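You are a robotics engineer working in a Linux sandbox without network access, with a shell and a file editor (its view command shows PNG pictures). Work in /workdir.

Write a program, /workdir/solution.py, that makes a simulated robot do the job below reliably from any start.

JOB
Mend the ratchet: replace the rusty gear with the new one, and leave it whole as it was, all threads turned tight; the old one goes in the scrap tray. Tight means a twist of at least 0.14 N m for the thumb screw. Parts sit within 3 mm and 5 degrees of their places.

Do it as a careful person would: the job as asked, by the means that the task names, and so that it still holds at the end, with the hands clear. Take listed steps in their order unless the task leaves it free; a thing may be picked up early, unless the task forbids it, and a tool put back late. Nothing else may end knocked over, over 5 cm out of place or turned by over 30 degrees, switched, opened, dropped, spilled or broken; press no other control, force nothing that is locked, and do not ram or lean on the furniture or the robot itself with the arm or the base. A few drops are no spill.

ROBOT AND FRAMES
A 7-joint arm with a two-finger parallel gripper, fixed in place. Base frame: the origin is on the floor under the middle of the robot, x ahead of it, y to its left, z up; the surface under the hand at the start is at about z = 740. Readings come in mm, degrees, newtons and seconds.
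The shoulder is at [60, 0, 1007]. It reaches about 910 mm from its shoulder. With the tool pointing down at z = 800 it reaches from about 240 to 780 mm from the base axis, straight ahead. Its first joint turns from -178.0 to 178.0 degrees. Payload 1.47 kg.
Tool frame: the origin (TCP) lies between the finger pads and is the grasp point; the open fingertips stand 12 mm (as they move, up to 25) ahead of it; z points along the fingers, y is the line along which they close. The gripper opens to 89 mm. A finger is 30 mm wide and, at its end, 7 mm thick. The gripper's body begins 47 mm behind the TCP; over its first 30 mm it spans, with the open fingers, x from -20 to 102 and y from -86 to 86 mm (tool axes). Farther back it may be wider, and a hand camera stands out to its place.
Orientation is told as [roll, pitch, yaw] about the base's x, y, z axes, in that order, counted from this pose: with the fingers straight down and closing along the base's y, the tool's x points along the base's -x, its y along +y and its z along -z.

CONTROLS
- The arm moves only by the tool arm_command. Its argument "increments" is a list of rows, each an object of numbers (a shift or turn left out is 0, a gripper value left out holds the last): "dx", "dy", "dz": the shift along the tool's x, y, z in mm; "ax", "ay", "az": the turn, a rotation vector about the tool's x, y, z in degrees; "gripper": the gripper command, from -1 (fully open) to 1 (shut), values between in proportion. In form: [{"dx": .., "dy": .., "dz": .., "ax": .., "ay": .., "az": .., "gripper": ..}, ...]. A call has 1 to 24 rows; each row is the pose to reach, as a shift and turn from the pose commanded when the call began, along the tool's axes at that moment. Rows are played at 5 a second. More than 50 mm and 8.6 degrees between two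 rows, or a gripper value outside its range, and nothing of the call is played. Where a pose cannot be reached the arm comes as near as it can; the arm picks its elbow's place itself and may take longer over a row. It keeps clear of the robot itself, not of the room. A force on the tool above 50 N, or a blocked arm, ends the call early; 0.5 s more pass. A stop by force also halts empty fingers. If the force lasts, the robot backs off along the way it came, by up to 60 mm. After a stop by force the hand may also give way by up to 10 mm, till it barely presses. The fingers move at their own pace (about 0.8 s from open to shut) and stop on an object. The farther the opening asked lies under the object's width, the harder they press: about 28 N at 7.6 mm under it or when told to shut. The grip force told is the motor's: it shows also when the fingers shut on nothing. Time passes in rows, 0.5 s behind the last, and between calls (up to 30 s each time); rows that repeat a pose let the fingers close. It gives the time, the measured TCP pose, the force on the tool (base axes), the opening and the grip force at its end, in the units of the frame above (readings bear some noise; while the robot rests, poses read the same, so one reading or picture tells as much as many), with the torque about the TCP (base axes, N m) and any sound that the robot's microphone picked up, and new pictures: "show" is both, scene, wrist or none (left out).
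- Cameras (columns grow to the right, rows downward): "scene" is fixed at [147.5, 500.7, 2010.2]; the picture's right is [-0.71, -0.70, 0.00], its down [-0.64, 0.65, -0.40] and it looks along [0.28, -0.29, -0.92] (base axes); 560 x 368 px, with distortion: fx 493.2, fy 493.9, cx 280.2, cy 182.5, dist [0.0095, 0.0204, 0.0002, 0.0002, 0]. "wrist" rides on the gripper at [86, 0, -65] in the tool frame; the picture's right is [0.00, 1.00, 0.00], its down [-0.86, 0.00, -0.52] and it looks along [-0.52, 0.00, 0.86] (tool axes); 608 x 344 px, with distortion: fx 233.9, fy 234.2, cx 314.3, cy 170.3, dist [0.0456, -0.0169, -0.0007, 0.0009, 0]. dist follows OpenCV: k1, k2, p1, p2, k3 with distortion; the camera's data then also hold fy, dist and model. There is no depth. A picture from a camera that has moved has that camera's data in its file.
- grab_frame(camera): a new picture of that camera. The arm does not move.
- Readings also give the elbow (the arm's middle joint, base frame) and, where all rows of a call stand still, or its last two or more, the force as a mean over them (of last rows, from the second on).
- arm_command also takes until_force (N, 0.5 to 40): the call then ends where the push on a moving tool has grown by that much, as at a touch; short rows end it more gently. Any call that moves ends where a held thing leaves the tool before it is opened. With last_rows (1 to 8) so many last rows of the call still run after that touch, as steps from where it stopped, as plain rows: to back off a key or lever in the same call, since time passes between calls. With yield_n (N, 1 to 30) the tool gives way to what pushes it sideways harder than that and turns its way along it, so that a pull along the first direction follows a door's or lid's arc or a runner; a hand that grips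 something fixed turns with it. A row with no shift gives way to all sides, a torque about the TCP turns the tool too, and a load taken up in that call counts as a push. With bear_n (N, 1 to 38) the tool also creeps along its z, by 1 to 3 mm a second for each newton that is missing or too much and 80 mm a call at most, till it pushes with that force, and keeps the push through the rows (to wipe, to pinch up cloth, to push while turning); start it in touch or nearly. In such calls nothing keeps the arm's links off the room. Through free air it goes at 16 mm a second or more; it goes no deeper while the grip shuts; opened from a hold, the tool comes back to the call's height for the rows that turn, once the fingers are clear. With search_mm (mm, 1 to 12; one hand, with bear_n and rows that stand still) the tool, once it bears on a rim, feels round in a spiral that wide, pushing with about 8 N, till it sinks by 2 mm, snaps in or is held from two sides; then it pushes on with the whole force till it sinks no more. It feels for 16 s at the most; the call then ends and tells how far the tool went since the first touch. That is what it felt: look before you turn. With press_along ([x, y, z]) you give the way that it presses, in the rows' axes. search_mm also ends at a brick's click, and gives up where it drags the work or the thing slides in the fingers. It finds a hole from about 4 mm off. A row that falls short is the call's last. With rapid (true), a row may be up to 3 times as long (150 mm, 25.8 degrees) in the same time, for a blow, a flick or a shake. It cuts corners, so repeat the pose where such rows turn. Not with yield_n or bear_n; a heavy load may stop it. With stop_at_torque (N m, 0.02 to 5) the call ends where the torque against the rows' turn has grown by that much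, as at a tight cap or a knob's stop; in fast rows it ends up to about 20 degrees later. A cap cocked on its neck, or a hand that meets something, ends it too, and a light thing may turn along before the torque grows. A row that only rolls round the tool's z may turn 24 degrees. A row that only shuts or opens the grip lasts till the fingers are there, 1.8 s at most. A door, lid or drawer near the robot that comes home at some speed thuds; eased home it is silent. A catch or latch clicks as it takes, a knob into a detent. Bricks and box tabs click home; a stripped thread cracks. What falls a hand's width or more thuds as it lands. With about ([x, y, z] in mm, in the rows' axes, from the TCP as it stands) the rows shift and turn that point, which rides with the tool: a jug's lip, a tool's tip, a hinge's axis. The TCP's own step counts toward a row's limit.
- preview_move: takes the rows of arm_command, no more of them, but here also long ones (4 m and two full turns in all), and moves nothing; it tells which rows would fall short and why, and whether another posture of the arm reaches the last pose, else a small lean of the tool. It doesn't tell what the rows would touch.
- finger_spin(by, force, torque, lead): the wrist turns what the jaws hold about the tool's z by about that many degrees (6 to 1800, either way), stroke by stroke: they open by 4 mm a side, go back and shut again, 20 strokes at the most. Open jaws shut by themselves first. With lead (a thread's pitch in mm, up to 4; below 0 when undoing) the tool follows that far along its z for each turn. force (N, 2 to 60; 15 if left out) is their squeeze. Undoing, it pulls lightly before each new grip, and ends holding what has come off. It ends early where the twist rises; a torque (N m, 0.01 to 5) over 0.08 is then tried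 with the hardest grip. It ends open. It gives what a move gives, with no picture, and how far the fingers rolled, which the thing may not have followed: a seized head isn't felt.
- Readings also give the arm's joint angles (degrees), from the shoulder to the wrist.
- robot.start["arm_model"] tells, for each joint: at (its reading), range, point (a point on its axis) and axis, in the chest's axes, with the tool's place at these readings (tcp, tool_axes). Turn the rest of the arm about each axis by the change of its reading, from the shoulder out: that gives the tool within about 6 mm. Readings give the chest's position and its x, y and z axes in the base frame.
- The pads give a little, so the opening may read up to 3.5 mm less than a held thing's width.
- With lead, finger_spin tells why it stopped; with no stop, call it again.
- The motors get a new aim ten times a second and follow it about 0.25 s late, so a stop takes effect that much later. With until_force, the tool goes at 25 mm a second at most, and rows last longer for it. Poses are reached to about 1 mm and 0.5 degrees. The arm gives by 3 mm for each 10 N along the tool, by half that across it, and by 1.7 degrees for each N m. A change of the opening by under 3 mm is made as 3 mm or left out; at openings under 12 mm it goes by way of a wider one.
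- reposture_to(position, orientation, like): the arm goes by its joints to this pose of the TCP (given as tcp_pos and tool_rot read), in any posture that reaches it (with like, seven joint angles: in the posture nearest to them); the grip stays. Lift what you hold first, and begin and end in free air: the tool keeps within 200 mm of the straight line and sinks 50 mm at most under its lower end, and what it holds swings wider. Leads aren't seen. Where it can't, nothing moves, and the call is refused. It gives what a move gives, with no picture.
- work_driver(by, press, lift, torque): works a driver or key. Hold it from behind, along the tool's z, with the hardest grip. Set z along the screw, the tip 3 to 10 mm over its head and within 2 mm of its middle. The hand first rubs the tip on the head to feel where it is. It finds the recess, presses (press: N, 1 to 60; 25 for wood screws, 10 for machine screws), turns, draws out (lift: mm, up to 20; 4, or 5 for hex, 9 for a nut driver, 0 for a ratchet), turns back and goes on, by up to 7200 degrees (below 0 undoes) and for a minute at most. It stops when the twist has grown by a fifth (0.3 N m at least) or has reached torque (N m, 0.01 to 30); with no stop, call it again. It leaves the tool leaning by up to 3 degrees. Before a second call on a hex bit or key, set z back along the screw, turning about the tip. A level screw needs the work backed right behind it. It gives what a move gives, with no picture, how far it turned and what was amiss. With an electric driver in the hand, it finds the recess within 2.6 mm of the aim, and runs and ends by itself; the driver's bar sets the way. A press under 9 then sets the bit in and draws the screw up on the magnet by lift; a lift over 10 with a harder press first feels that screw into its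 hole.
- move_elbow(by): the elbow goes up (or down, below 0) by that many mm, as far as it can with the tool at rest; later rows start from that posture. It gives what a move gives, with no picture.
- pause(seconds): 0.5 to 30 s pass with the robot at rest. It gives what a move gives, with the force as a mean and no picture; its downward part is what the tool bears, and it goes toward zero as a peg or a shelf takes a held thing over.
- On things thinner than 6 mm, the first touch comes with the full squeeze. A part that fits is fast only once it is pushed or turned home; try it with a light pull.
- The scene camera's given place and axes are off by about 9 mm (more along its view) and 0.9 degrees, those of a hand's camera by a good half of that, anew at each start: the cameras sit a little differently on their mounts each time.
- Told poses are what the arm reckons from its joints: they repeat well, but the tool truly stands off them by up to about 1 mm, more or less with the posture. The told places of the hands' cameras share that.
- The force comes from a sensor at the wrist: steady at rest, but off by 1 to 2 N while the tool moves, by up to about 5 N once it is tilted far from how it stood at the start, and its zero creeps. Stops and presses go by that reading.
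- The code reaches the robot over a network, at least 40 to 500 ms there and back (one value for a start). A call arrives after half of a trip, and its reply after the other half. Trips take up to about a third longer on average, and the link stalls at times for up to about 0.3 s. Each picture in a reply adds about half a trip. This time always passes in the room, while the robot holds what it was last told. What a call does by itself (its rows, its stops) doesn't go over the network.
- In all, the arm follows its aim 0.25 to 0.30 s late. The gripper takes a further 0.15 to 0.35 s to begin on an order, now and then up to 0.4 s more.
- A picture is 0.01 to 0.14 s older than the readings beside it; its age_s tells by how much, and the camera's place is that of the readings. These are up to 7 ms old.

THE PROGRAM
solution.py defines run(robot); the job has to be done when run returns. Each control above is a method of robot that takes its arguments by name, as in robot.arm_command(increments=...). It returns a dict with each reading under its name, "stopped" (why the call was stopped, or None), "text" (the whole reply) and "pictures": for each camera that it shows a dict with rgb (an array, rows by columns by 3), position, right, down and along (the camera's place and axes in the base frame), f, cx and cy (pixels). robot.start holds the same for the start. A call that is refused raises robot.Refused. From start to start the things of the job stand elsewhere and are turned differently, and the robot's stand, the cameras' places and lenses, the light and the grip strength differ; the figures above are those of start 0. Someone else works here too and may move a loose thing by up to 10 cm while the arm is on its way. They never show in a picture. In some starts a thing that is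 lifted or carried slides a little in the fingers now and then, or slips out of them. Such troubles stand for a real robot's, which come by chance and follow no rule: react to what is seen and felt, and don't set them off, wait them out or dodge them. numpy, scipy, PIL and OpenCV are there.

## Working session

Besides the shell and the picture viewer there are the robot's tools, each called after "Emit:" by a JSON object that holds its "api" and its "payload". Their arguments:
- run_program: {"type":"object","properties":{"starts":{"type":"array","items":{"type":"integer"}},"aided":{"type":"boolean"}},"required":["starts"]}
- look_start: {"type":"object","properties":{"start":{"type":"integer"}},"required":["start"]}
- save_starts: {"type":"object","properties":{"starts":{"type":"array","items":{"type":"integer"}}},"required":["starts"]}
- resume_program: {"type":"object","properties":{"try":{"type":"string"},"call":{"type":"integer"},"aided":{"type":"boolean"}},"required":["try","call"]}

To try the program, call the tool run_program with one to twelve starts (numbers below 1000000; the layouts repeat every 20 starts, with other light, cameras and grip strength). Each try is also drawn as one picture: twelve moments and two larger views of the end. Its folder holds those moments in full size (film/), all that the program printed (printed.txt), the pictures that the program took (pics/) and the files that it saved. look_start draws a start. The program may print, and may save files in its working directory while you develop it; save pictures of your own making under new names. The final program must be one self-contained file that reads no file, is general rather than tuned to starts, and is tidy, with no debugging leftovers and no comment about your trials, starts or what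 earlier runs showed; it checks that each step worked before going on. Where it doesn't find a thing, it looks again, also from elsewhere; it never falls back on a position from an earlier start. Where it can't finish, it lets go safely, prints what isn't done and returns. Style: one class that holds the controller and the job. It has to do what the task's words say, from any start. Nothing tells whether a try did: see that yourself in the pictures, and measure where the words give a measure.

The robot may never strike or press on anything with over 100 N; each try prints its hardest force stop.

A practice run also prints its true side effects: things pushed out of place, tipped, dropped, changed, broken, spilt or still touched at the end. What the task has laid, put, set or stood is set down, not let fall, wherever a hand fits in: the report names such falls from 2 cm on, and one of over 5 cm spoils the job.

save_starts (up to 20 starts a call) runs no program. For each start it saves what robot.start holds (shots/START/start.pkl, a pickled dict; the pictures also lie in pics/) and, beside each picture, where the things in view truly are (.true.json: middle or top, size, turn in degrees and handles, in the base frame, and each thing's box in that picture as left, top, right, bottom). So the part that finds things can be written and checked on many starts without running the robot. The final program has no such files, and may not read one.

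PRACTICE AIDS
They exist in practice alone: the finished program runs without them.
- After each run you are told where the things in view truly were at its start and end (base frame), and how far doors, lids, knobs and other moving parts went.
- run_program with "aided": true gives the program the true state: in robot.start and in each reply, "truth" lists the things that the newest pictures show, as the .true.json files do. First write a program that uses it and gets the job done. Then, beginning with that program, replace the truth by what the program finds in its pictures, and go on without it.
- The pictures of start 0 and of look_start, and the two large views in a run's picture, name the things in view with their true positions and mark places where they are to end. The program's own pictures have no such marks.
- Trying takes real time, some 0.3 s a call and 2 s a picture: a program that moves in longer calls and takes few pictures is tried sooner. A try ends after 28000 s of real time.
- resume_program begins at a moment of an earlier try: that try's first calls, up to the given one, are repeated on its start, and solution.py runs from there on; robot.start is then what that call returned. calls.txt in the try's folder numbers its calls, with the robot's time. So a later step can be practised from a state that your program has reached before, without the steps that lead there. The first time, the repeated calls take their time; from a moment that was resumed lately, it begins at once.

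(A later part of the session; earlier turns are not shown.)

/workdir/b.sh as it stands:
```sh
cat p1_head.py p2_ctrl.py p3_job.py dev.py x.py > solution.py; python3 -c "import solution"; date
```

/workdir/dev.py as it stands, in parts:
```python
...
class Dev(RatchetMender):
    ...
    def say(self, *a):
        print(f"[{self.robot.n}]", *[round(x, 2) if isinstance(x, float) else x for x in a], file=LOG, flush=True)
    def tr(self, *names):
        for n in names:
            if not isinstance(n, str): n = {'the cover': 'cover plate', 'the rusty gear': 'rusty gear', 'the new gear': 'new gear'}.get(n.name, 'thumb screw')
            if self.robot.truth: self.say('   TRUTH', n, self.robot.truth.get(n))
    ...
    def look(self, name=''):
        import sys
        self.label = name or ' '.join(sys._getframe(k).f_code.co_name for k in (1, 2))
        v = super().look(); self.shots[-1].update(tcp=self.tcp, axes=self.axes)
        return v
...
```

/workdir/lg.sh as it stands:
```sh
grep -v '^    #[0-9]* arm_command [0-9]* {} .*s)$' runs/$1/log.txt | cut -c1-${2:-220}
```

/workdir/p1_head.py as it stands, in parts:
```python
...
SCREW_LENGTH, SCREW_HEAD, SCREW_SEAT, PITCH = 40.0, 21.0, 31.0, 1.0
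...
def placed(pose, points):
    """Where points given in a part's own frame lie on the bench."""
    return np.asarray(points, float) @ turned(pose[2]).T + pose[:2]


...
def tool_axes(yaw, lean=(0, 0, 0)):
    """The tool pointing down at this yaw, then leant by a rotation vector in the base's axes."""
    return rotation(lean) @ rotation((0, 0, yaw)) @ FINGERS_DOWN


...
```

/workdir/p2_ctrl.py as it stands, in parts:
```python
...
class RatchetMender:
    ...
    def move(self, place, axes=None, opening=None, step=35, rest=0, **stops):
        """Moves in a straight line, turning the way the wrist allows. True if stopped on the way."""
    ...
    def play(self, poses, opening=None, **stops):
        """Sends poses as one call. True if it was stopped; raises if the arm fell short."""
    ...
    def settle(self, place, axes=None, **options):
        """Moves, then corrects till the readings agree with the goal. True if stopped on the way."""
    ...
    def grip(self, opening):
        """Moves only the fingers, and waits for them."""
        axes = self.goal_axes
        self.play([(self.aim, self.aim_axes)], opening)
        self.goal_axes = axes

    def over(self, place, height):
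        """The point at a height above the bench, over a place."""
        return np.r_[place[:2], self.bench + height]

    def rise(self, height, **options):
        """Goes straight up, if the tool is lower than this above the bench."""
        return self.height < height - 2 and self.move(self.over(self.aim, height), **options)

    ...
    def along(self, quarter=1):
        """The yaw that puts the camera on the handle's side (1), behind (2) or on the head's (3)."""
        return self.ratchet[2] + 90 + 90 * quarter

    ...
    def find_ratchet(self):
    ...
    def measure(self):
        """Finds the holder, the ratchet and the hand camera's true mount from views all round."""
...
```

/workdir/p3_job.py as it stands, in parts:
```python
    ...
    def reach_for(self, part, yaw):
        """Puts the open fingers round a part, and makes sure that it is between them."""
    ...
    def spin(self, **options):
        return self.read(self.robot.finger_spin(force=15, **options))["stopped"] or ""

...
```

```bash
cd /workdir && cut -c1-300 runs/012_start13/log.txt | grep -v "^\(tcp_pos\|tool_rot\|wrist_\|gripper_\|joint\|elbow\|chest\)"; cat runs/012_start13/printed.txt; ls runs/012_start13
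```

```text
    #1 finger_spin 0 {'force': 15, 'by': 1800, 'lead': 1, 'torque': 0.2} t671.3 [727.5, -53.1, 835.0] [0.0, 0.2, 102.6] F[-0.3, -0.1, 0.6] T0.0 w0.0/17.5 j-2.6,71.9 (2s) fingers rolled: 0.0 strokes: 0 stopped: the jaws are shut, and hold nothing
[1] time_s: 671.3
mean force: [-0.34, -0.04, 0.64]
fingers rolled: 0.0
strokes: 0
stopped: the jaws are shut, and hold nothing
[2]    TRUTH thumb screw [([515.0, -75.0, 768.0], 88.0, 0)]
[2]    TRUTH cover plate [([441.0, -107.0, 747.0], -90.0, 0)]
    #3 arm_command 1 {} t672.5 [727.5, -53.1, 835.0] [0.0, 0.2, 102.6] F[-0.3, -0.1, 0.6] T0.01 w0.0/17.8 j-2.6,71.9 (1s)
    #4 arm_command 1 {'stop_at_torque': 0.05} t673.4 [727.5, -53.1, 835.1] [0.0, 0.2, 101.8] F[-0.4, 0.0, 0.4] T0.0 w0.0/17.5 j-2.8,72.6 (1s)
[4] [0.02, -0.05, 0.0]
    #5 arm_command 8 {'stop_at_torque': 0.05} t675.9 [727.5, -52.9, 835.1] [0.0, 0.1, 97.7] F[-0.5, -0.1, 0.5] T0.01 w0.0/17.0 j-3.6,76.4 (2s)
[5] [0.02, -0.07, 0.01] 02, -0.07, 0.01]
    #6 arm_command 1 {'stop_at_torque': 0.1} t676.8 [727.5, -52.9, 835.2] [0.0, 0.1, 96.7] F[-0.3, 0.1, 0.4] T0.0 w0.0/17.6 j-3.7,77.4 (1s)
[6] [-0.01, -0.04, 0.0]
    #7 arm_command 8 {'stop_at_torque': 0.1} t679.1 [727.5, -53.3, 835.3] [0.0, 0.2, 92.6] F[-0.2, 0.1, 0.7] T0.0 w0.0/17.9 j-4.6,81.1 (2s)
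[7] [-0.02, -0.03, 0.0] .02, -0.03, 0.0]
    #8 arm_command 1 {'stop_at_torque': 0.16} t680.0 [727.5, -53.5, 835.3] [-0.1, -0.3, 91.6] F[-0.4, 0.1, 0.3] T0.01 w0.0/17.1 j-4.5,81.7 (1s)
[8] [-0.01, -0.05, 0.01]
    #9 arm_command 8 {'stop_at_torque': 0.16} t682.3 [727.6, -52.6, 835.4] [0.0, 0.0, 87.6] F[-0.3, 0.1, 0.7] T0.0 w0.0/17.6 j-5.4,85.7 (2s)
[9] [-0.01, -0.05, 0.0] .01, -0.05, 0.0]
    #10 arm_command 1 {} t683.9 [727.6, -52.6, 835.4] [0.0, 0.0, 87.6] F[-0.2, 0.1, 0.7] T0.01 w38.0/0.0 j-5.4,85.7 (1s)
    #11 arm_command 1 {} t684.9 [728.1, -52.7, 855.4] [-0.1, 0.0, 87.6] F[-0.4, 0.2, 0.5] T0.0 w38.0/0.1 j-5.6,85.8 (1s)
[12]    TRUTH thumb screw [([515.0, -75.0, 768.0], 88.0, 0)]
[12]    TRUTH cover plate [([441.0, -107.0, 747.0], -90.0, 0)]
[12]    TRUTH ratchet body [([630.0, -83.0, 765.0], -90.0, 0)]
[12] STATE {'mount': [5.373, 3.57, 3.262, 0.348, 0.234, -0.346], 'bench': 740.6, 'ratchet': [630.565, 90.787, 270.282], 'holder': [515.963, -104.661, 270.247], 'tray': None, 'held': [0.314, 0.0, -50.201, 0.099, 0.101, -0.636], 'seen': [-0.628, 0.0, -50.489, -0.059, 0.08, -0.636], 'parts': [([515.704
calls.txt
film
film.png
log.txt
pics
printed.txt
shots.pkl
solution.py
```

View /workdir/runs/012_start13/film.png

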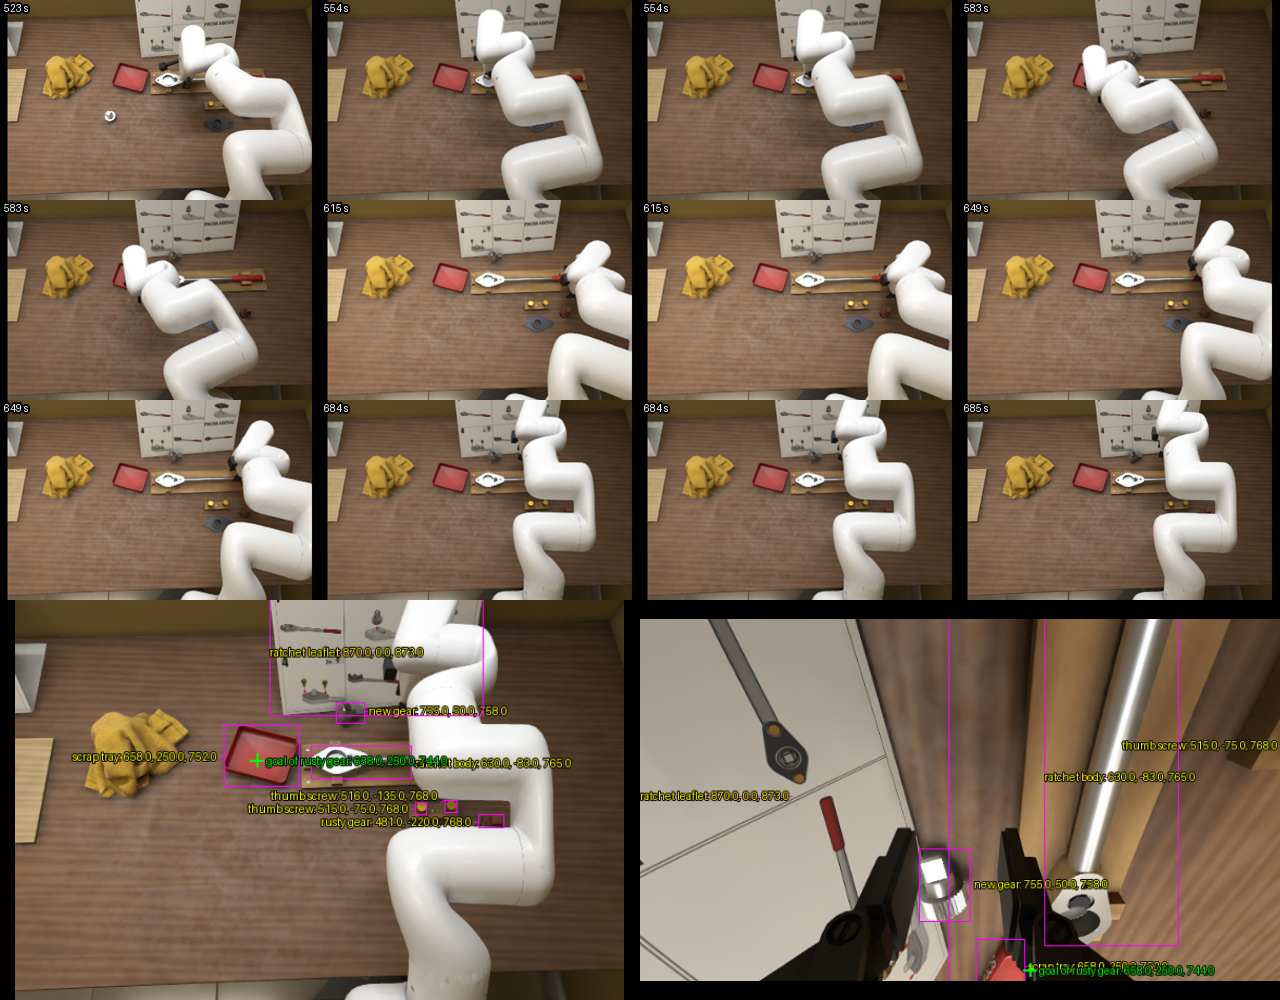

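```bash
cd /workdir && diff <(sed -n 140,175p runs/010_start13/calls.txt) <(sed -n 140,175p runs/012_start13/calls.txt) | head -60; ls runs/012_start13/pics | tail -5; ls runs/012_start13/film
```

```text
22,36c22,36
< 161 552.6 s arm_command
< 162 554.9 s arm_command
< 163 556.8 s arm_command
< 164 557.0 s grab_frame
< 165 558.3 s arm_command
< 166 561.0 s arm_command
< 167 561.2 s grab_frame
< 168 562.4 s arm_command
< 169 564.9 s arm_command
< 170 565.1 s grab_frame
< 171 568.2 s arm_command
< 172 568.3 s grab_frame
< 173 569.6 s arm_command
< 174 569.7 s grab_frame
< 175 571.0 s arm_command
---
> 161 553.9 s arm_command
> 162 555.9 s arm_command
> 163 557.0 s arm_command
> 164 557.3 s grab_frame
> 165 558.4 s arm_command
> 166 561.1 s arm_command
> 167 561.3 s grab_frame
> 168 562.5 s arm_command
> 169 565.0 s arm_command
> 170 565.2 s grab_frame
> 171 568.3 s arm_command
> 172 568.5 s grab_frame
> 173 569.7 s arm_command
> 174 569.9 s grab_frame
> 175 571.1 s arm_command
274_wrist.png
276_wrist.json
276_wrist.png
287_wrist.json
287_wrist.png
00_523s.png
01_554s.png
02_554s.png
03_583s.png
04_583s.png
05_615s.png
06_615s.png
07_649s.png
08_649s.png
09_684s.png
10_684s.png
11_685s.png
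```

```bash
cd /workdir && cat > x.py <<'EOF'
def probe(m,sign,n,limit):
    y=m.yaw
    for k in range(1,n+1):
        st=m.play([(m.aim,tool_axes(y-sign*k*1.0))]*2)
        m.say('probe',sign*k,m.now['tool_rot'][2],m.now['wrist_torque'][2])
        if abs(m.now['wrist_torque'][2])>limit: break
def experiment(m):
    m.find_ratchet(); m.measure()
    for s,tq in zip(m.screws,(0.2,0.17)):
        s.pose,s.foot=np.r_[placed(m.ratchet,(s.seat,0)),0],SCREW_SEAT
        m.reach_for(s,m.along())
        m.grip(0); probe(m,-1,8,0.5); m.grip(38)
        m.spin(by=-240,lead=-1); m.look(); m.tr(s)
        m.settle(m.over(s.pose,84),tool_axes(m.yaw))
        m.spin(by=1800,lead=1,torque=tq); m.look(); m.tr(s)
        m.settle(m.over(s.pose,81),tool_axes(m.yaw))
        m.grip(0); probe(m,1,8,0.15); m.grip(38);  m.grip(0); probe(m,-1,10,0.5); m.grip(38)
        m.spin(by=1800,lead=1,torque=tq); m.look(); m.tr(s)
        m.rise(115)
EOF
sh b.sh
```

```text
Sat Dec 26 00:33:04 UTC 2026
```

Emit:
{"api": "run_program", "payload": {"starts": [21,25], "aided": true}}

```text
start 21: the program ran to its end; ended at 272 s after 116 calls; force stops 0; side effects: none; picture: runs/013_start21/film.png
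truly, at the start (base frame, mm): new gear middle [484.0, 71.0, 767.0], turned 70.0 degrees; cover plate middle [680.0, -68.0, 785.0], turned -90.0 degrees; thumb screw middle [680.0, -18.0, 791.0], turned -90.0 degrees; thumb screw middle [680.0, -112.0, 791.0], turned -90.0 degrees; rusty gear middle [680.0, -60.0, 786.0], turned -90.0 degrees; scrap tray top [730.0, 140.0, 744.0], turned -90.0 degrees
truly, at the end (base frame, mm): new gear middle [484.0, 71.0, 767.0], turned 70.0 degrees; cover plate middle [680.0, -68.0, 785.0], turned -90.0 degrees; thumb screw middle [680.0, -18.0, 791.0], turned -104.0 degrees; thumb screw middle [680.0, -112.0, 791.0], turned -105.0 degrees; rusty gear middle [680.0, -60.0, 786.0], turned -90.0 degrees; scrap tray top [730.0, 140.0, 744.0], turned -90.0 degrees; scrap tray middle [730.0, 140.0, 752.0], turned -90.0 degrees; ratchet body middle [680.0, -234.0, 765.0], turned -90.0 degrees; ratchet leaflet middle [872.0, -170.0, 873.0], turned -91.0 degrees; yellow t-shirt middle [723.0, 379.0, 772.0], its own corners (two of the hem, then the upper outer ends) [[644.0, 375.0, 741.0], [716.0, 383.0, 741.0], [772.0, 281.0, 741.0], [668.0, 456.0, 741.0]], the middle of its top edge [807.0, 357.0, 745.0], 20% lying open

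start 25: the program ran to its end; ended at 228 s after 117 calls; force stops 0; side effects: none; picture: runs/013_start25/film.png
truly, at the start (base frame, mm): new gear middle [616.0, 75.0, 767.0], turned 131.0 degrees; cover plate middle [730.0, -68.0, 785.0], turned -90.0 degrees; thumb screw middle [730.0, -18.0, 791.0], turned -90.0 degrees; thumb screw middle [730.0, -112.0, 791.0], turned -90.0 degrees; rusty gear middle [730.0, -60.0, 786.0], turned -90.0 degrees; scrap tray top [780.0, 140.0, 744.0], turned -90.0 degrees
truly, at the end (base frame, mm): new gear middle [616.0, 75.0, 767.0], turned 131.0 degrees; cover plate middle [730.0, -68.0, 785.0], turned -90.0 degrees; thumb screw middle [730.0, -18.0, 791.0], turned -107.0 degrees; thumb screw middle [730.0, -112.0, 791.0], turned -105.0 degrees; rusty gear middle [730.0, -60.0, 786.0], turned -90.0 degrees; scrap tray top [780.0, 140.0, 744.0], turned -90.0 degrees; scrap tray middle [780.0, 140.0, 752.0], turned -90.0 degrees; ratchet body middle [730.0, -234.0, 765.0], turned -90.0 degrees; ratchet leaflet middle [952.0, -210.0, 873.0], turned -87.0 degrees; yellow t-shirt middle [773.0, 379.0, 772.0], its own corners (two of the hem, then the upper outer ends) [[694.0, 375.0, 741.0], [766.0, 383.0, 741.0], [822.0, 281.0, 741.0], [718.0, 456.0, 741.0]], the middle of its top edge [857.0, 357.0, 745.0], 20% lying open
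```

```bash
cd /workdir; for r in 013_start21 013_start25; do sh lg.sh $r 400 | grep -v "TRUTH\|match\|STATE\|until_force" | awk '/probe/{printf "%s:%s/%s ", $3,$4,$5; next} {print}'; done
```

```text
    #1 reposture_to 0 {} t10.1 [425.3, -63.1, 1050.2] [-0.1, 0.1, 91.1] F[-0.1, -0.3, 0.1] T0.0 w88.7/0.0 j-0.4,79.3 (6s)
[4] find 0.64 0.86 [684.33 -57.87 269.  ] [ 565.84 -256.83  269.  ]
[23] measure [ 564.25 -253.19  270.2   680.56  -59.93  270.2    -0.42   -0.81   -0.09    0.08    0.15    0.12] [ 564.9  -255.58  270.07  680.17  -60.55  269.96   -1.47   -1.3     9.86    0.13    0.58    0.02] [1.   1.   1.   0.83 0.62 0.88]
[28] measured [ 564.9  -255.58  270.07  680.17  -60.56  269.97   -1.49   -1.31    9.86    0.13    0.59    0.01] 740.0
[35] in hand the inner thumb screw [ -1.01   0.31 -49.36   0.09   0.05  -0.3 ] 0.89
-1:90.7/-0.03 -2:91.7/-0.03 -3:93.2/-0.03 -4:93.8/-0.03 -5:94.8/-0.02 -6:96.0/-0.02 -7:97.0/-0.02 -8:98.0/-0.03     #46 finger_spin 0 {'force': 15, 'by': -240, 'lead': -1} t97.1 [679.8, -112.5, 821.5] [0.0, -0.1, -21.8] F[-0.2, -0.3, -0.3] T0.0 w31.1/0.0 j35.7,-152.3 (29s) fingers rolled: -240.0 strokes: 2
    #49 finger_spin 0 {'force': 15, 'by': 1800, 'lead': 1, 'torque': 0.2} t126.5 [680.0, -112.6, 823.7] [0.0, -0.1, 105.8] F[0.1, -0.3, -0.2] T-0.01 w31.7/0.1 j-9.4,59.6 (58s) fingers rolled: 275.0 strokes: 4 stopped: the twist at the wrist rose to the torque asked for
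1:105.1/0.18 -1:105.8/-0.11 -2:106.8/-0.11 -3:107.7/-0.11 -4:108.7/-0.04 -5:109.5/-0.19 -6:110.8/-0.14 -7:111.8/-0.12 -8:112.9/-0.13 -9:113.9/-0.1 -10:114.9/-0.08     #67 finger_spin 0 {'force': 15, 'by': 1800, 'lead': 1, 'torque': 0.2} t163.5 [680.0, -112.6, 820.9] [0.0, -0.1, 109.1] F[-0.2, -0.5, -0.5] T-0.01 w31.1/0.0 j-8.9,56.5 (21s) fingers rolled: 1.0 strokes: 2 stopped: the twist at the wrist rose to the torque asked for
[73] in hand the outer thumb screw [ -2.23  -0.26 -50.65  -0.11   0.62   0.1 ] 0.82
-1:90.9/-0.03 -2:91.9/-0.04 -3:93.0/-0.01 -4:94.1/-0.02 -5:94.8/-0.01 -6:95.8/-0.03 -7:97.0/-0.01 -8:98.0/-0.02     #84 finger_spin 0 {'force': 15, 'by': -240, 'lead': -1} t200.5 [679.9, -18.5, 822.1] [-0.1, 0.2, -21.8] F[-0.2, -0.4, -0.2] T0.0 w31.1/0.0 j33.7,-144.5 (20s) fingers rolled: -240.0 strokes: 2
    #89 finger_spin 0 {'force': 15, 'by': 1800, 'lead': 1, 'torque': 0.17} t222.8 [680.2, -18.9, 823.2] [0.1, 0.1, 129.8] F[-0.4, -0.3, -0.3] T0.0 w31.7/0.1 j-6.2,45.8 (29s) fingers rolled: 261.0 strokes: 3 stopped: the twist at the wrist rose to the torque asked for
1:129.0/0.14 2:128.0/0.12 3:126.7/0.15 4:125.8/0.1 5:125.0/0.15 6:123.6/0.15 7:122.7/0.14 8:121.8/0.14 -1:122.6/-0.05 -2:123.5/-0.08 -3:124.6/-0.18 -4:125.8/-0.12 -5:126.9/-0.09 -6:127.8/-0.05 -7:128.8/-0.05 -8:129.7/-0.07 -9:130.9/-0.08 -10:131.9/-0.08     #114 finger_spin 0 {'force': 15, 'by': 1800, 'lead': 1, 'torque': 0.17} t269.2 [680.6, -19.2, 821.0] [0.1, -0.1, 131.3] F[-0.5, -0.3, -0.1] T0.0 w31.1/0.2 j-5.9,44.3 (15s) fingers rolled: 1.0 strokes: 2 stopped: the twist at the wrist rose to the torque asked for
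    #1 reposture_to 0 {} t9.7 [424.7, -65.5, 1050.3] [-0.1, 0.0, 90.0] F[-0.2, -0.2, 0.1] T0.0 w88.7/0.0 j-0.4,79.9 (5s)
[4] find 0.69 0.87 [731.5 -52.5 270. ] [ 614.5 -249.5  270. ]
[23] measure [ 615.03 -253.8   269.87  730.55  -59.69  270.01   -0.12   -4.09   -3.5     0.21   -0.03    0.03] [ 615.21 -254.54  269.84  730.49  -59.47  269.88   -0.37   -3.67    0.58    0.51    0.     -0.1 ] [1.   1.   1.   0.8  0.62 0.89]
[28] measured [ 615.21 -254.54  269.84  730.49  -59.47  269.88   -0.39   -3.75    0.76    0.52    0.01   -0.11] 739.8
[35] in hand the inner thumb screw [ -1.46  -0.94 -50.1    0.15   0.19   0.3 ] 0.84
-1:90.6/-0.02 -2:91.8/-0.03 -3:92.8/0.0 -4:93.9/-0.01 -5:94.9/-0.01 -6:95.9/-0.02 -7:96.8/-0.02 -8:97.8/-0.01     #46 finger_spin 0 {'force': 15, 'by': -240, 'lead': -1} t81.8 [729.9, -111.3, 821.9] [0.0, 0.1, -22.1] F[0.3, -0.3, 0.2] T0.01 w31.3/0.0 j33.7,-154.0 (22s) fingers rolled: -240.0 strokes: 2
    #52 finger_spin 0 {'force': 15, 'by': 1800, 'lead': 1, 'torque': 0.2} t103.9 [730.1, -111.7, 823.1] [0.0, -0.1, 123.0] F[0.1, 0.3, 0.0] T0.02 w31.6/0.1 j-5.4,45.3 (47s) fingers rolled: 261.0 strokes: 3 stopped: the twist at the wrist rose to the torque asked for
1:122.3/0.14 2:121.3/0.2 -1:122.0/-0.03 -2:122.9/-0.05 -3:123.9/-0.05 -4:124.8/-0.05 -5:126.3/0.03 -6:127.2/-0.04 -7:127.9/-0.03 -8:128.9/-0.03 -9:129.9/-0.01 -10:130.9/-0.04     #71 finger_spin 0 {'force': 15, 'by': 1800, 'lead': 1, 'torque': 0.2} t136.7 [730.5, -112.1, 821.3] [0.0, 0.1, 108.4] F[-0.1, -0.4, 0.1] T0.01 w31.3/0.0 j-8.3,58.8 (20s) fingers rolled: 11.0 strokes: 2 stopped: the twist at the wrist rose to the torque asked for
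[77] in hand the outer thumb screw [ -2.34  -0.34 -51.     0.04   1.05  -0.1 ] 0.8
-1:90.7/-0.02 -2:91.9/-0.01 -3:92.8/-0.01 -4:93.8/0.0 -5:94.9/0.0 -6:95.9/-0.01 -7:96.9/-0.01 -8:97.8/-0.01     #88 finger_spin 0 {'force': 15, 'by': -240, 'lead': -1} t168.7 [730.3, -17.7, 821.8] [0.1, -0.1, -21.9] F[-0.1, -0.1, 0.2] T0.02 w31.3/0.1 j32.0,-146.4 (15s) fingers rolled: -240.0 strokes: 2
    #94 finger_spin 0 {'force': 15, 'by': 1800, 'lead': 1, 'torque': 0.17} t190.9 [730.4, -17.9, 822.7] [0.4, -0.1, 127.4] F[0.4, -0.3, 0.2] T0.02 w31.6/0.0 j-6.6,48.4 (26s) fingers rolled: 261.0 strokes: 3 stopped: the twist at the wrist rose to the torque asked for
1:126.6/0.09 2:125.8/0.12 3:124.3/0.13 4:123.5/0.16 -1:123.9/-0.04 -2:125.3/-0.04 -3:126.2/-0.04 -4:127.5/-0.07 -5:128.4/-0.06 -6:129.4/-0.06 -7:130.3/-0.06 -8:131.3/-0.04 -9:132.2/-0.06 -10:133.7/-0.05     #115 finger_spin 0 {'force': 15, 'by': 1800, 'lead': 1, 'torque': 0.17} t225.9 [730.1, -17.8, 821.1] [0.0, 0.1, 128.6] F[0.1, -0.1, 0.1] T0.02 w31.3/0.0 j-6.4,47.2 (17s) fingers rolled: 2.0 strokes: 2 stopped: the twist at the wrist rose to the torque asked for
```

```bash
cd /workdir; for r in 013_start21 013_start25; do grep "TRUTH\|finger_spin" runs/$r/log.txt | cut -c1-150; done
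cat > x.py <<'EOF'
def experiment(m):
    m.find_ratchet(); m.measure()
    for s,tqs in zip(m.screws,((0.1,0.14,0.2,0.26,0.35),(0.25,0.25,0.5,0.8))):
        s.pose,s.foot=np.r_[placed(m.ratchet,(s.seat,0)),0],SCREW_SEAT
        m.reach_for(s,m.along())
        m.spin(by=-100,lead=-1); m.look(); m.tr(s)
        for tq in tqs:
            m.move(m.over(s.pose,83),tool_axes(m.along()),rest=1)
            m.spin(by=360,lead=1,torque=tq); m.look(); m.tr(s)
        m.rise(115)
EOF
sh b.sh
```

```text
[35]    TRUTH thumb screw [([680.0, -18.0, 791.0], -90.0, 0), ([680.0, -112.0, 791.0], -90.0, 0)]
    #46 finger_spin 0 {'force': 15, 'by': -240, 'lead': -1} t97.1 [679.8, -112.5, 821.5] [0.0, -0.1, -21.8] F[-0.2, -0.3, -0.3] T0.0 w31.1/0.0 j35.7,-
[47]    TRUTH thumb screw [([680.0, -18.0, 791.0], -90.0, 0), ([680.0, -112.0, 792.0], 158.0, 0)]
    #49 finger_spin 0 {'force': 15, 'by': 1800, 'lead': 1, 'torque': 0.2} t126.5 [680.0, -112.6, 823.7] [0.0, -0.1, 105.8] F[0.1, -0.3, -0.2] T-0.01 w
[50]    TRUTH thumb screw [([680.0, -18.0, 791.0], -90.0, 0), ([680.0, -112.0, 791.0], -106.0, 0)]
    #67 finger_spin 0 {'force': 15, 'by': 1800, 'lead': 1, 'torque': 0.2} t163.5 [680.0, -112.6, 820.9] [0.0, -0.1, 109.1] F[-0.2, -0.5, -0.5] T-0.01 
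[68]    TRUTH thumb screw [([680.0, -18.0, 791.0], -90.0, 0), ([680.0, -112.0, 791.0], -105.0, 0)]
[73]    TRUTH thumb screw [([680.0, -18.0, 791.0], -90.0, 0), ([680.0, -112.0, 791.0], -105.0, 0)]
    #84 finger_spin 0 {'force': 15, 'by': -240, 'lead': -1} t200.5 [679.9, -18.5, 822.1] [-0.1, 0.2, -21.8] F[-0.2, -0.4, -0.2] T0.0 w31.1/0.0 j33.7,-
[85]    TRUTH thumb screw [([680.0, -18.0, 792.0], 158.0, 0), ([680.0, -112.0, 791.0], -105.0, 0)]
    #89 finger_spin 0 {'force': 15, 'by': 1800, 'lead': 1, 'torque': 0.17} t222.8 [680.2, -18.9, 823.2] [0.1, 0.1, 129.8] F[-0.4, -0.3, -0.3] T0.0 w31
[90]    TRUTH thumb screw [([680.0, -18.0, 791.0], -99.0, 0), ([680.0, -112.0, 791.0], -105.0, 0)]
    #114 finger_spin 0 {'force': 15, 'by': 1800, 'lead': 1, 'torque': 0.17} t269.2 [680.6, -19.2, 821.0] [0.1, -0.1, 131.3] F[-0.5, -0.3, -0.1] T0.0 w
[115]    TRUTH thumb screw [([680.0, -18.0, 791.0], -104.0, 0), ([680.0, -112.0, 791.0], -105.0, 0)]
[35]    TRUTH thumb screw [([730.0, -18.0, 791.0], -90.0, 0), ([730.0, -112.0, 791.0], -90.0, 0)]
    #46 finger_spin 0 {'force': 15, 'by': -240, 'lead': -1} t81.8 [729.9, -111.3, 821.9] [0.0, 0.1, -22.1] F[0.3, -0.3, 0.2] T0.01 w31.3/0.0 j33.7,-15
[47]    TRUTH thumb screw [([730.0, -18.0, 791.0], -90.0, 0), ([730.0, -112.0, 792.0], 157.0, 0)]
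    #52 finger_spin 0 {'force': 15, 'by': 1800, 'lead': 1, 'torque': 0.2} t103.9 [730.1, -111.7, 823.1] [0.0, -0.1, 123.0] F[0.1, 0.3, 0.0] T0.02 w31.
[53]    TRUTH thumb screw [([730.0, -18.0, 791.0], -90.0, 0), ([730.0, -112.0, 791.0], -101.0, 0)]
    #71 finger_spin 0 {'force': 15, 'by': 1800, 'lead': 1, 'torque': 0.2} t136.7 [730.5, -112.1, 821.3] [0.0, 0.1, 108.4] F[-0.1, -0.4, 0.1] T0.01 w31
[72]    TRUTH thumb screw [([730.0, -18.0, 791.0], -90.0, 0), ([730.0, -112.0, 791.0], -105.0, 0)]
[77]    TRUTH thumb screw [([730.0, -18.0, 791.0], -90.0, 0), ([730.0, -112.0, 791.0], -105.0, 0)]
    #88 finger_spin 0 {'force': 15, 'by': -240, 'lead': -1} t168.7 [730.3, -17.7, 821.8] [0.1, -0.1, -21.9] F[-0.1, -0.1, 0.2] T0.02 w31.3/0.1 j32.0,-
[89]    TRUTH thumb screw [([730.0, -18.0, 792.0], 158.0, 0), ([730.0, -112.0, 791.0], -105.0, 0)]
    #94 finger_spin 0 {'force': 15, 'by': 1800, 'lead': 1, 'torque': 0.17} t190.9 [730.4, -17.9, 822.7] [0.4, -0.1, 127.4] F[0.4, -0.3, 0.2] T0.02 w31
[95]    TRUTH thumb screw [([730.0, -18.0, 791.0], -100.0, 0), ([730.0, -112.0, 791.0], -105.0, 0)]
    #115 finger_spin 0 {'force': 15, 'by': 1800, 'lead': 1, 'torque': 0.17} t225.9 [730.1, -17.8, 821.1] [0.0, 0.1, 128.6] F[0.1, -0.1, 0.1] T0.02 w31
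[116]    TRUTH thumb screw [([730.0, -18.0, 791.0], -107.0, 0), ([730.0, -112.0, 791.0], -105.0, 0)]
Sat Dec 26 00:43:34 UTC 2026
```

Emit:
{"api": "run_program", "payload": {"starts": [21,26,27], "aided": true}}

```text
start 21: the program ran to its end; ended at 376 s after 75 calls; force stops 0; side effects: none; picture: runs/014_start21/film.png
truly, at the start (base frame, mm): new gear middle [484.0, 71.0, 767.0], turned 70.0 degrees; cover plate middle [680.0, -68.0, 785.0], turned -90.0 degrees; thumb screw middle [680.0, -18.0, 791.0], turned -90.0 degrees; thumb screw middle [680.0, -112.0, 791.0], turned -90.0 degrees; rusty gear middle [680.0, -60.0, 786.0], turned -90.0 degrees; scrap tray top [730.0, 140.0, 744.0], turned -90.0 degrees
truly, at the end (base frame, mm): new gear middle [484.0, 71.0, 767.0], turned 70.0 degrees; cover plate middle [680.0, -67.0, 785.0], turned -90.0 degrees; thumb screw middle [680.0, -18.0, 791.0], turned -111.0 degrees; thumb screw middle [680.0, -112.0, 791.0], turned -115.0 degrees; rusty gear middle [680.0, -60.0, 786.0], turned -90.0 degrees; scrap tray top [730.0, 140.0, 744.0], turned -90.0 degrees; scrap tray middle [730.0, 140.0, 752.0], turned -90.0 degrees; ratchet body middle [680.0, -233.0, 765.0], turned -90.0 degrees; ratchet leaflet middle [872.0, -170.0, 873.0], turned -91.0 degrees; yellow t-shirt middle [723.0, 379.0, 772.0], its own corners (two of the hem, then the upper outer ends) [[644.0, 375.0, 741.0], [716.0, 383.0, 741.0], [772.0, 281.0, 741.0], [668.0, 456.0, 741.0]], the middle of its top edge [807.0, 357.0, 745.0], 20% lying open

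start 26: the program ran to its end; ended at 375 s after 72 calls; force stops 0; side effects: none; picture: runs/014_start26/film.png
truly, at the start (base frame, mm): new gear middle [519.0, 190.0, 767.0], turned 131.0 degrees; cover plate middle [630.0, 33.0, 785.0], turned -90.0 degrees; thumb screw middle [630.0, 82.0, 791.0], turned -90.0 degrees; thumb screw middle [630.0, -12.0, 791.0], turned -90.0 degrees; rusty gear middle [630.0, 40.0, 786.0], turned -90.0 degrees; scrap tray top [680.0, 240.0, 744.0], turned -90.0 degrees; ratchet body middle [630.0, -133.0, 765.0], turned -90.0 degrees
truly, at the end (base frame, mm): new gear middle [519.0, 190.0, 767.0], turned 131.0 degrees; cover plate middle [630.0, 33.0, 785.0], turned -90.0 degrees; thumb screw middle [630.0, 82.0, 791.0], turned -114.0 degrees; thumb screw middle [630.0, -12.0, 791.0], turned -111.0 degrees; rusty gear middle [630.0, 40.0, 786.0], turned -90.0 degrees; scrap tray top [680.0, 240.0, 744.0], turned -90.0 degrees; scrap tray middle [680.0, 240.0, 752.0], turned -90.0 degrees; ratchet body middle [630.0, -133.0, 765.0], turned -90.0 degrees; ratchet leaflet middle [876.0, -54.0, 873.0], turned -91.0 degrees; yellow t-shirt middle [673.0, 480.0, 772.0], its own corners (two of the hem, then the upper outer ends) [[594.0, 475.0, 741.0], [666.0, 484.0, 741.0], [722.0, 381.0, 741.0], [618.0, 556.0, 741.0]], the middle of its top edge [756.0, 457.0, 745.0], 20% lying open

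start 27: the program ran to its end; ended at 363 s after 69 calls; force stops 0; side effects: none; picture: runs/014_start27/film.png
truly, at the start (base frame, mm): new gear middle [503.0, 244.0, 767.0], turned -126.0 degrees; cover plate middle [630.0, 83.0, 785.0], turned -90.0 degrees; thumb screw middle [630.0, 132.0, 791.0], turned -90.0 degrees; thumb screw middle [630.0, 38.0, 791.0], turned -90.0 degrees; rusty gear middle [630.0, 90.0, 786.0], turned -90.0 degrees; scrap tray top [680.0, 290.0, 744.0], turned -90.0 degrees
truly, at the end (base frame, mm): new gear middle [503.0, 244.0, 767.0], turned -126.0 degrees; cover plate middle [630.0, 82.0, 785.0], turned -90.0 degrees; thumb screw middle [630.0, 132.0, 791.0], turned -112.0 degrees; thumb screw middle [630.0, 38.0, 791.0], turned -108.0 degrees; rusty gear middle [630.0, 90.0, 786.0], turned -90.0 degrees; scrap tray top [680.0, 290.0, 744.0], turned -90.0 degrees; scrap tray middle [680.0, 290.0, 752.0], turned -90.0 degrees; ratchet body middle [630.0, -84.0, 765.0], turned -90.0 degrees; ratchet leaflet middle [866.0, -51.0, 873.0], turned -88.0 degrees; yellow t-shirt middle [673.0, 530.0, 772.0], its own corners (two of the hem, then the upper outer ends) [[594.0, 525.0, 741.0], [666.0, 534.0, 741.0], [722.0, 431.0, 741.0], [618.0, 606.0, 741.0]], the middle of its top edge [756.0, 507.0, 745.0], 20% lying open
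```

```bash
cd /workdir; for r in runs/014_*; do echo $r; grep "TRUTH\|finger_spin" $r/log.txt | sed 's/finger_spin 0//; s/ F\[.*s) / /' | cut -c1-230; done
```

```text
runs/014_start21
[35]    TRUTH thumb screw [([680.0, -18.0, 791.0], -90.0, 0), ([680.0, -112.0, 791.0], -90.0, 0)]
    #36  {'force': 15, 'by': -100, 'lead': -1} t80.8 [680.8, -112.4, 820.6] [0.3, -0.3, -170.6] fingers rolled: -100.0 strokes: 2
[37]    TRUTH thumb screw [([680.0, -18.0, 791.0], -90.0, 0), ([680.0, -112.0, 791.0], 10.0, 0)]
    #39  {'force': 15, 'by': 360, 'lead': 1, 'torque': 0.1} t109.0 [680.2, -112.7, 823.1] [-0.2, -0.3, 163.6] fingers rolled: 103.0 strokes: 4 stopped: the twist at the wrist rose to the torque asked for
[40]    TRUTH thumb screw [([680.0, -18.0, 791.0], -90.0, 0), ([680.0, -112.0, 791.0], -97.0, 0)]
    #42  {'force': 15, 'by': 360, 'lead': 1, 'torque': 0.14} t125.5 [680.0, -113.0, 822.6] [0.2, -0.1, 87.9] fingers rolled: 1.0 strokes: 2 stopped: the twist at the wrist rose to the torque asked for
[43]    TRUTH thumb screw [([680.0, -18.0, 791.0], -90.0, 0), ([680.0, -112.0, 791.0], -103.0, 0)]
    #45  {'force': 15, 'by': 360, 'lead': 1, 'torque': 0.2} t139.9 [679.8, -112.9, 823.1] [-0.2, 0.1, 85.6] fingers rolled: 1.0 strokes: 2 stopped: the twist at the wrist rose to the torque asked for
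[46]    TRUTH thumb screw [([680.0, -18.0, 791.0], -90.0, 0), ([680.0, -112.0, 791.0], -105.0, 0)]
    #48  {'force': 15, 'by': 360, 'lead': 1, 'torque': 0.26} t190.8 [679.6, -112.3, 821.3] [0.3, -0.2, 141.1] fingers rolled: 283.0 strokes: 7 stopped: the twist at the wrist rose to the torque asked for
[49]    TRUTH thumb screw [([680.0, -18.0, 791.0], -90.0, 0), ([680.0, -112.0, 791.0], -113.0, 0)]
    #51  {'force': 15, 'by': 360, 'lead': 1, 'torque': 0.35} t246.2 [679.6, -111.7, 821.1] [0.2, 0.1, 119.6] fingers rolled: 320.0 strokes: 7 stopped: it turns too hard, or the strokes slip, at about 0.29 N m
[52]    TRUTH thumb screw [([680.0, -18.0, 791.0], -90.0, 0), ([680.0, -112.0, 791.0], -115.0, 0)]
[60]    TRUTH thumb screw [([680.0, -18.0, 791.0], -90.0, 0), ([680.0, -112.0, 791.0], -115.0, 0)]
    #61  {'force': 15, 'by': -100, 'lead': -1} t267.1 [680.3, -18.5, 821.5] [0.1, 0.1, -170.3] fingers rolled: -100.0 strokes: 2
[62]    TRUTH thumb screw [([680.0, -18.0, 791.0], 10.0, 0), ([680.0, -112.0, 791.0], -115.0, 0)]
    #64  {'force': 15, 'by': 360, 'lead': 1, 'torque': 0.25} t296.8 [680.5, -18.3, 822.7] [0.1, 0.0, -166.0] fingers rolled: 117.0 strokes: 4 stopped: the twist at the wrist rose to the torque asked for
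[65]    TRUTH thumb screw [([680.0, -18.0, 791.0], -106.0, 0), ([680.0, -112.0, 791.0], -115.0, 0)]
    #67  {'force': 15, 'by': 360, 'lead': 1, 'torque': 0.25} t314.1 [679.9, -18.9, 823.6] [0.1, -0.1, 79.1] fingers rolled: 1.0 strokes: 2 stopped: the twist at the wrist rose to the torque asked for
[68]    TRUTH thumb screw [([680.0, -18.0, 791.0], -108.0, 0), ([680.0, -112.0, 791.0], -115.0, 0)]
    #70  {'force': 15, 'by': 360, 'lead': 1, 'torque': 0.5} t345.7 [680.1, -18.2, 821.4] [0.0, -0.3, 111.5] fingers rolled: 118.0 strokes: 4 stopped: it turns too hard, or the strokes slip, at about 0.33 N m
[71]    TRUTH thumb screw [([680.0, -18.0, 791.0], -108.0, 0), ([680.0, -112.0, 791.0], -115.0, 0)]
    #73  {'force': 15, 'by': 360, 'lead': 1, 'torque': 0.8} t373.8 [681.6, -19.0, 821.1] [0.0, -0.2, 146.9] fingers rolled: 102.0 strokes: 4 stopped: it turns too hard, or the strokes slip, at about 0.30 N m
[74]    TRUTH thumb screw [([680.0, -18.0, 791.0], -111.0, 0), ([680.0, -112.0, 791.0], -115.0, 0)]
runs/014_start26
[35]    TRUTH thumb screw [([630.0, 82.0, 791.0], -90.0, 0), ([630.0, -12.0, 791.0], -90.0, 0)]
    #36  {'force': 15, 'by': -100, 'lead': -1} t71.7 [630.0, -11.8, 821.5] [0.1, -0.1, -169.9] fingers rolled: -100.0 strokes: 2
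[37]    TRUTH thumb screw [([630.0, 82.0, 791.0], -90.0, 0), ([630.0, -12.0, 791.0], 10.0, 0)]
    #39  {'force': 15, 'by': 360, 'lead': 1, 'torque': 0.1} t99.2 [630.6, -12.2, 822.4] [0.0, -0.1, 160.0] fingers rolled: 103.0 strokes: 4 stopped: the twist at the wrist rose to the torque asked for
[40]    TRUTH thumb screw [([630.0, 82.0, 791.0], -90.0, 0), ([630.0, -12.0, 791.0], -98.0, 0)]
    #42  {'force': 15, 'by': 360, 'lead': 1, 'torque': 0.14} t113.8 [630.1, -12.0, 822.4] [0.3, 0.2, 86.0] fingers rolled: 2.0 strokes: 2 stopped: the twist at the wrist rose to the torque asked for
[43]    TRUTH thumb screw [([630.0, 82.0, 791.0], -90.0, 0), ([630.0, -12.0, 791.0], -104.0, 0)]
    #45  {'force': 15, 'by': 360, 'lead': 1, 'torque': 0.2} t127.0 [630.0, -12.3, 823.8] [0.0, -0.2, 82.0] fingers rolled: 1.0 strokes: 2 stopped: the twist at the wrist rose to the torque asked for
[46]    TRUTH thumb screw [([630.0, 82.0, 791.0], -90.0, 0), ([630.0, -12.0, 791.0], -106.0, 0)]
    #48  {'force': 15, 'by': 360, 'lead': 1, 'torque': 0.26} t170.2 [629.9, -11.6, 821.0] [0.2, 0.2, -89.5] fingers rolled: 360.0 strokes: 6
[49]    TRUTH thumb screw [([630.0, 82.0, 791.0], -90.0, 0), ([630.0, -12.0, 791.0], -110.0, 0)]
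    #52  {'force': 15, 'by': 360, 'lead': 1, 'torque': 0.35} t205.2 [630.1, -12.0, 821.4] [0.1, -0.3, 104.2] fingers rolled: 154.0 strokes: 4 stopped: it turns too hard, or the strokes slip, at about 0.34 N m
[53]    TRUTH thumb screw [([630.0, 82.0, 791.0], -90.0, 0), ([630.0, -12.0, 791.0], -112.0, 0)]
[57]    TRUTH thumb screw [([630.0, 82.0, 791.0], -90.0, 0), ([630.0, -12.0, 791.0], -112.0, 0)]
    #58  {'force': 15, 'by': -100, 'lead': -1} t218.6 [630.3, 82.0, 821.3] [0.0, 0.0, -169.7] fingers rolled: -100.0 strokes: 2
[59]    TRUTH thumb screw [([630.0, 82.0, 791.0], 10.0, 0), ([630.0, -12.0, 791.0], -112.0, 0)]
    #61  {'force': 15, 'by': 360, 'lead': 1, 'torque': 0.25} t248.7 [629.4, 82.5, 822.8] [0.1, -0.1, 129.1] fingers rolled: 140.0 strokes: 4 stopped: the twist at the wrist rose to the torque asked for
[62]    TRUTH thumb screw [([630.0, 82.0, 791.0], -104.0, 0), ([630.0, -12.0, 791.0], -112.0, 0)]
    #64  {'force': 15, 'by': 360, 'lead': 1, 'torque': 0.25} t312.2 [629.6, 81.9, 820.8] [0.0, -0.5, -171.9] fingers rolled: 245.0 strokes: 8 stopped: it turns too hard, or the strokes slip, at about 0.24 N m
[65]    TRUTH thumb screw [([630.0, 82.0, 791.0], -111.0, 0), ([630.0, -12.0, 791.0], -111.0, 0)]
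    #67  {'force': 15, 'by': 360, 'lead': 1, 'torque': 0.5} t342.6 [629.0, 82.7, 821.6] [0.1, -0.1, 149.2] fingers rolled: 102.0 strokes: 4 stopped: it turns too hard, or the strokes slip, at about 0.31 N m
[68]    TRUTH thumb screw [([630.0, 82.0, 791.0], -112.0, 0), ([630.0, -12.0, 791.0], -111.0, 0)]
    #70  {'force': 15, 'by': 360, 'lead': 1, 'torque': 0.8} t373.6 [630.1, 82.1, 821.5] [0.2, -0.2, 90.5] fingers rolled: 360.0 strokes: 4
[71]    TRUTH thumb screw [([630.0, 82.0, 791.0], -114.0, 0), ([630.0, -12.0, 791.0], -111.0, 0)]
runs/014_start27
[32]    TRUTH thumb screw [([630.0, 132.0, 791.0], -90.0, 0), ([630.0, 38.0, 791.0], -90.0, 0)]
    #33  {'force': 15, 'by': -100, 'lead': -1} t71.3 [630.6, 38.5, 821.2] [0.1, 0.0, -170.0] fingers rolled: -100.0 strokes: 2
[34]    TRUTH thumb screw [([630.0, 132.0, 791.0], -90.0, 0), ([630.0, 38.0, 791.0], 10.0, 0)]
    #36  {'force': 15, 'by': 360, 'lead': 1, 'torque': 0.1} t98.6 [630.8, 38.0, 823.5] [0.1, 0.5, 159.6] fingers rolled: 93.0 strokes: 4 stopped: the twist at the wrist rose to the torque asked for
[37]    TRUTH thumb screw [([630.0, 132.0, 791.0], -90.0, 0), ([630.0, 38.0, 791.0], -100.0, 0)]
    #39  {'force': 15, 'by': 360, 'lead': 1, 'torque': 0.14} t113.5 [630.0, 38.5, 823.6] [0.1, -0.1, 88.6] fingers rolled: 1.0 strokes: 2 stopped: the twist at the wrist rose to the torque asked for
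[40]    TRUTH thumb screw [([630.0, 132.0, 791.0], -90.0, 0), ([630.0, 38.0, 791.0], -102.0, 0)]
    #42  {'force': 15, 'by': 360, 'lead': 1, 'torque': 0.2} t128.6 [630.0, 38.1, 823.7] [0.1, -0.3, 64.2] fingers rolled: 22.0 strokes: 2 stopped: the twist at the wrist rose to the torque asked for
[43]    TRUTH thumb screw [([630.0, 132.0, 791.0], -90.0, 0), ([630.0, 38.0, 791.0], -102.0, 0)]
    #45  {'force': 15, 'by': 360, 'lead': 1, 'torque': 0.26} t174.4 [630.1, 38.2, 823.5] [-0.1, -0.4, -89.9] fingers rolled: 360.0 strokes: 6
[46]    TRUTH thumb screw [([630.0, 132.0, 791.0], -90.0, 0), ([630.0, 38.0, 791.0], -106.0, 0)]
    #49  {'force': 15, 'by': 360, 'lead': 1, 'torque': 0.35} t220.5 [628.9, 38.5, 821.9] [0.2, -0.6, 162.1] fingers rolled: 277.0 strokes: 5 stopped: it turns too hard, or the strokes slip, at about 0.23 N m
[50]    TRUTH thumb screw [([630.0, 132.0, 791.0], -90.0, 0), ([630.0, 38.0, 791.0], -108.0, 0)]
[54]    TRUTH thumb screw [([630.0, 132.0, 791.0], -90.0, 0), ([630.0, 38.0, 791.0], -108.0, 0)]
    #55  {'force': 15, 'by': -100, 'lead': -1} t236.0 [629.9, 132.0, 821.4] [0.1, -0.1, -170.0] fingers rolled: -100.0 strokes: 2
[56]    TRUTH thumb screw [([630.0, 132.0, 791.0], 10.0, 0), ([630.0, 38.0, 791.0], -108.0, 0)]
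    #58  {'force': 15, 'by': 360, 'lead': 1, 'torque': 0.25} t265.3 [629.7, 132.0, 823.1] [-0.2, -0.2, 156.4] fingers rolled: 112.0 strokes: 3 stopped: it turns too hard, or the strokes slip, at about 0.21 N m
[59]    TRUTH thumb screw [([630.0, 132.0, 791.0], -105.0, 0), ([630.0, 38.0, 791.0], -108.0, 0)]
    #61  {'force': 15, 'by': 360, 'lead': 1, 'torque': 0.25} t302.2 [630.0, 132.4, 821.3] [0.1, -0.4, 90.7] fingers rolled: 360.0 strokes: 3
[62]    TRUTH thumb screw [([630.0, 132.0, 791.0], -108.0, 0), ([630.0, 38.0, 791.0], -108.0, 0)]
    #64  {'force': 15, 'by': 360, 'lead': 1, 'torque': 0.5} t331.2 [630.1, 132.6, 821.0] [0.0, 0.2, 90.5] fingers rolled: 360.0 strokes: 3
[65]    TRUTH thumb screw [([630.0, 132.0, 791.0], -110.0, 0), ([630.0, 38.0, 791.0], -108.0, 0)]
    #67  {'force': 15, 'by': 360, 'lead': 1, 'torque': 0.8} t360.7 [629.9, 132.1, 823.1] [-0.1, -0.2, 90.9] fingers rolled: 360.0 strokes: 3
[68]    TRUTH thumb screw [([630.0, 132.0, 791.0], -112.0, 0), ([630.0, 38.0, 791.0], -108.0, 0)]
```

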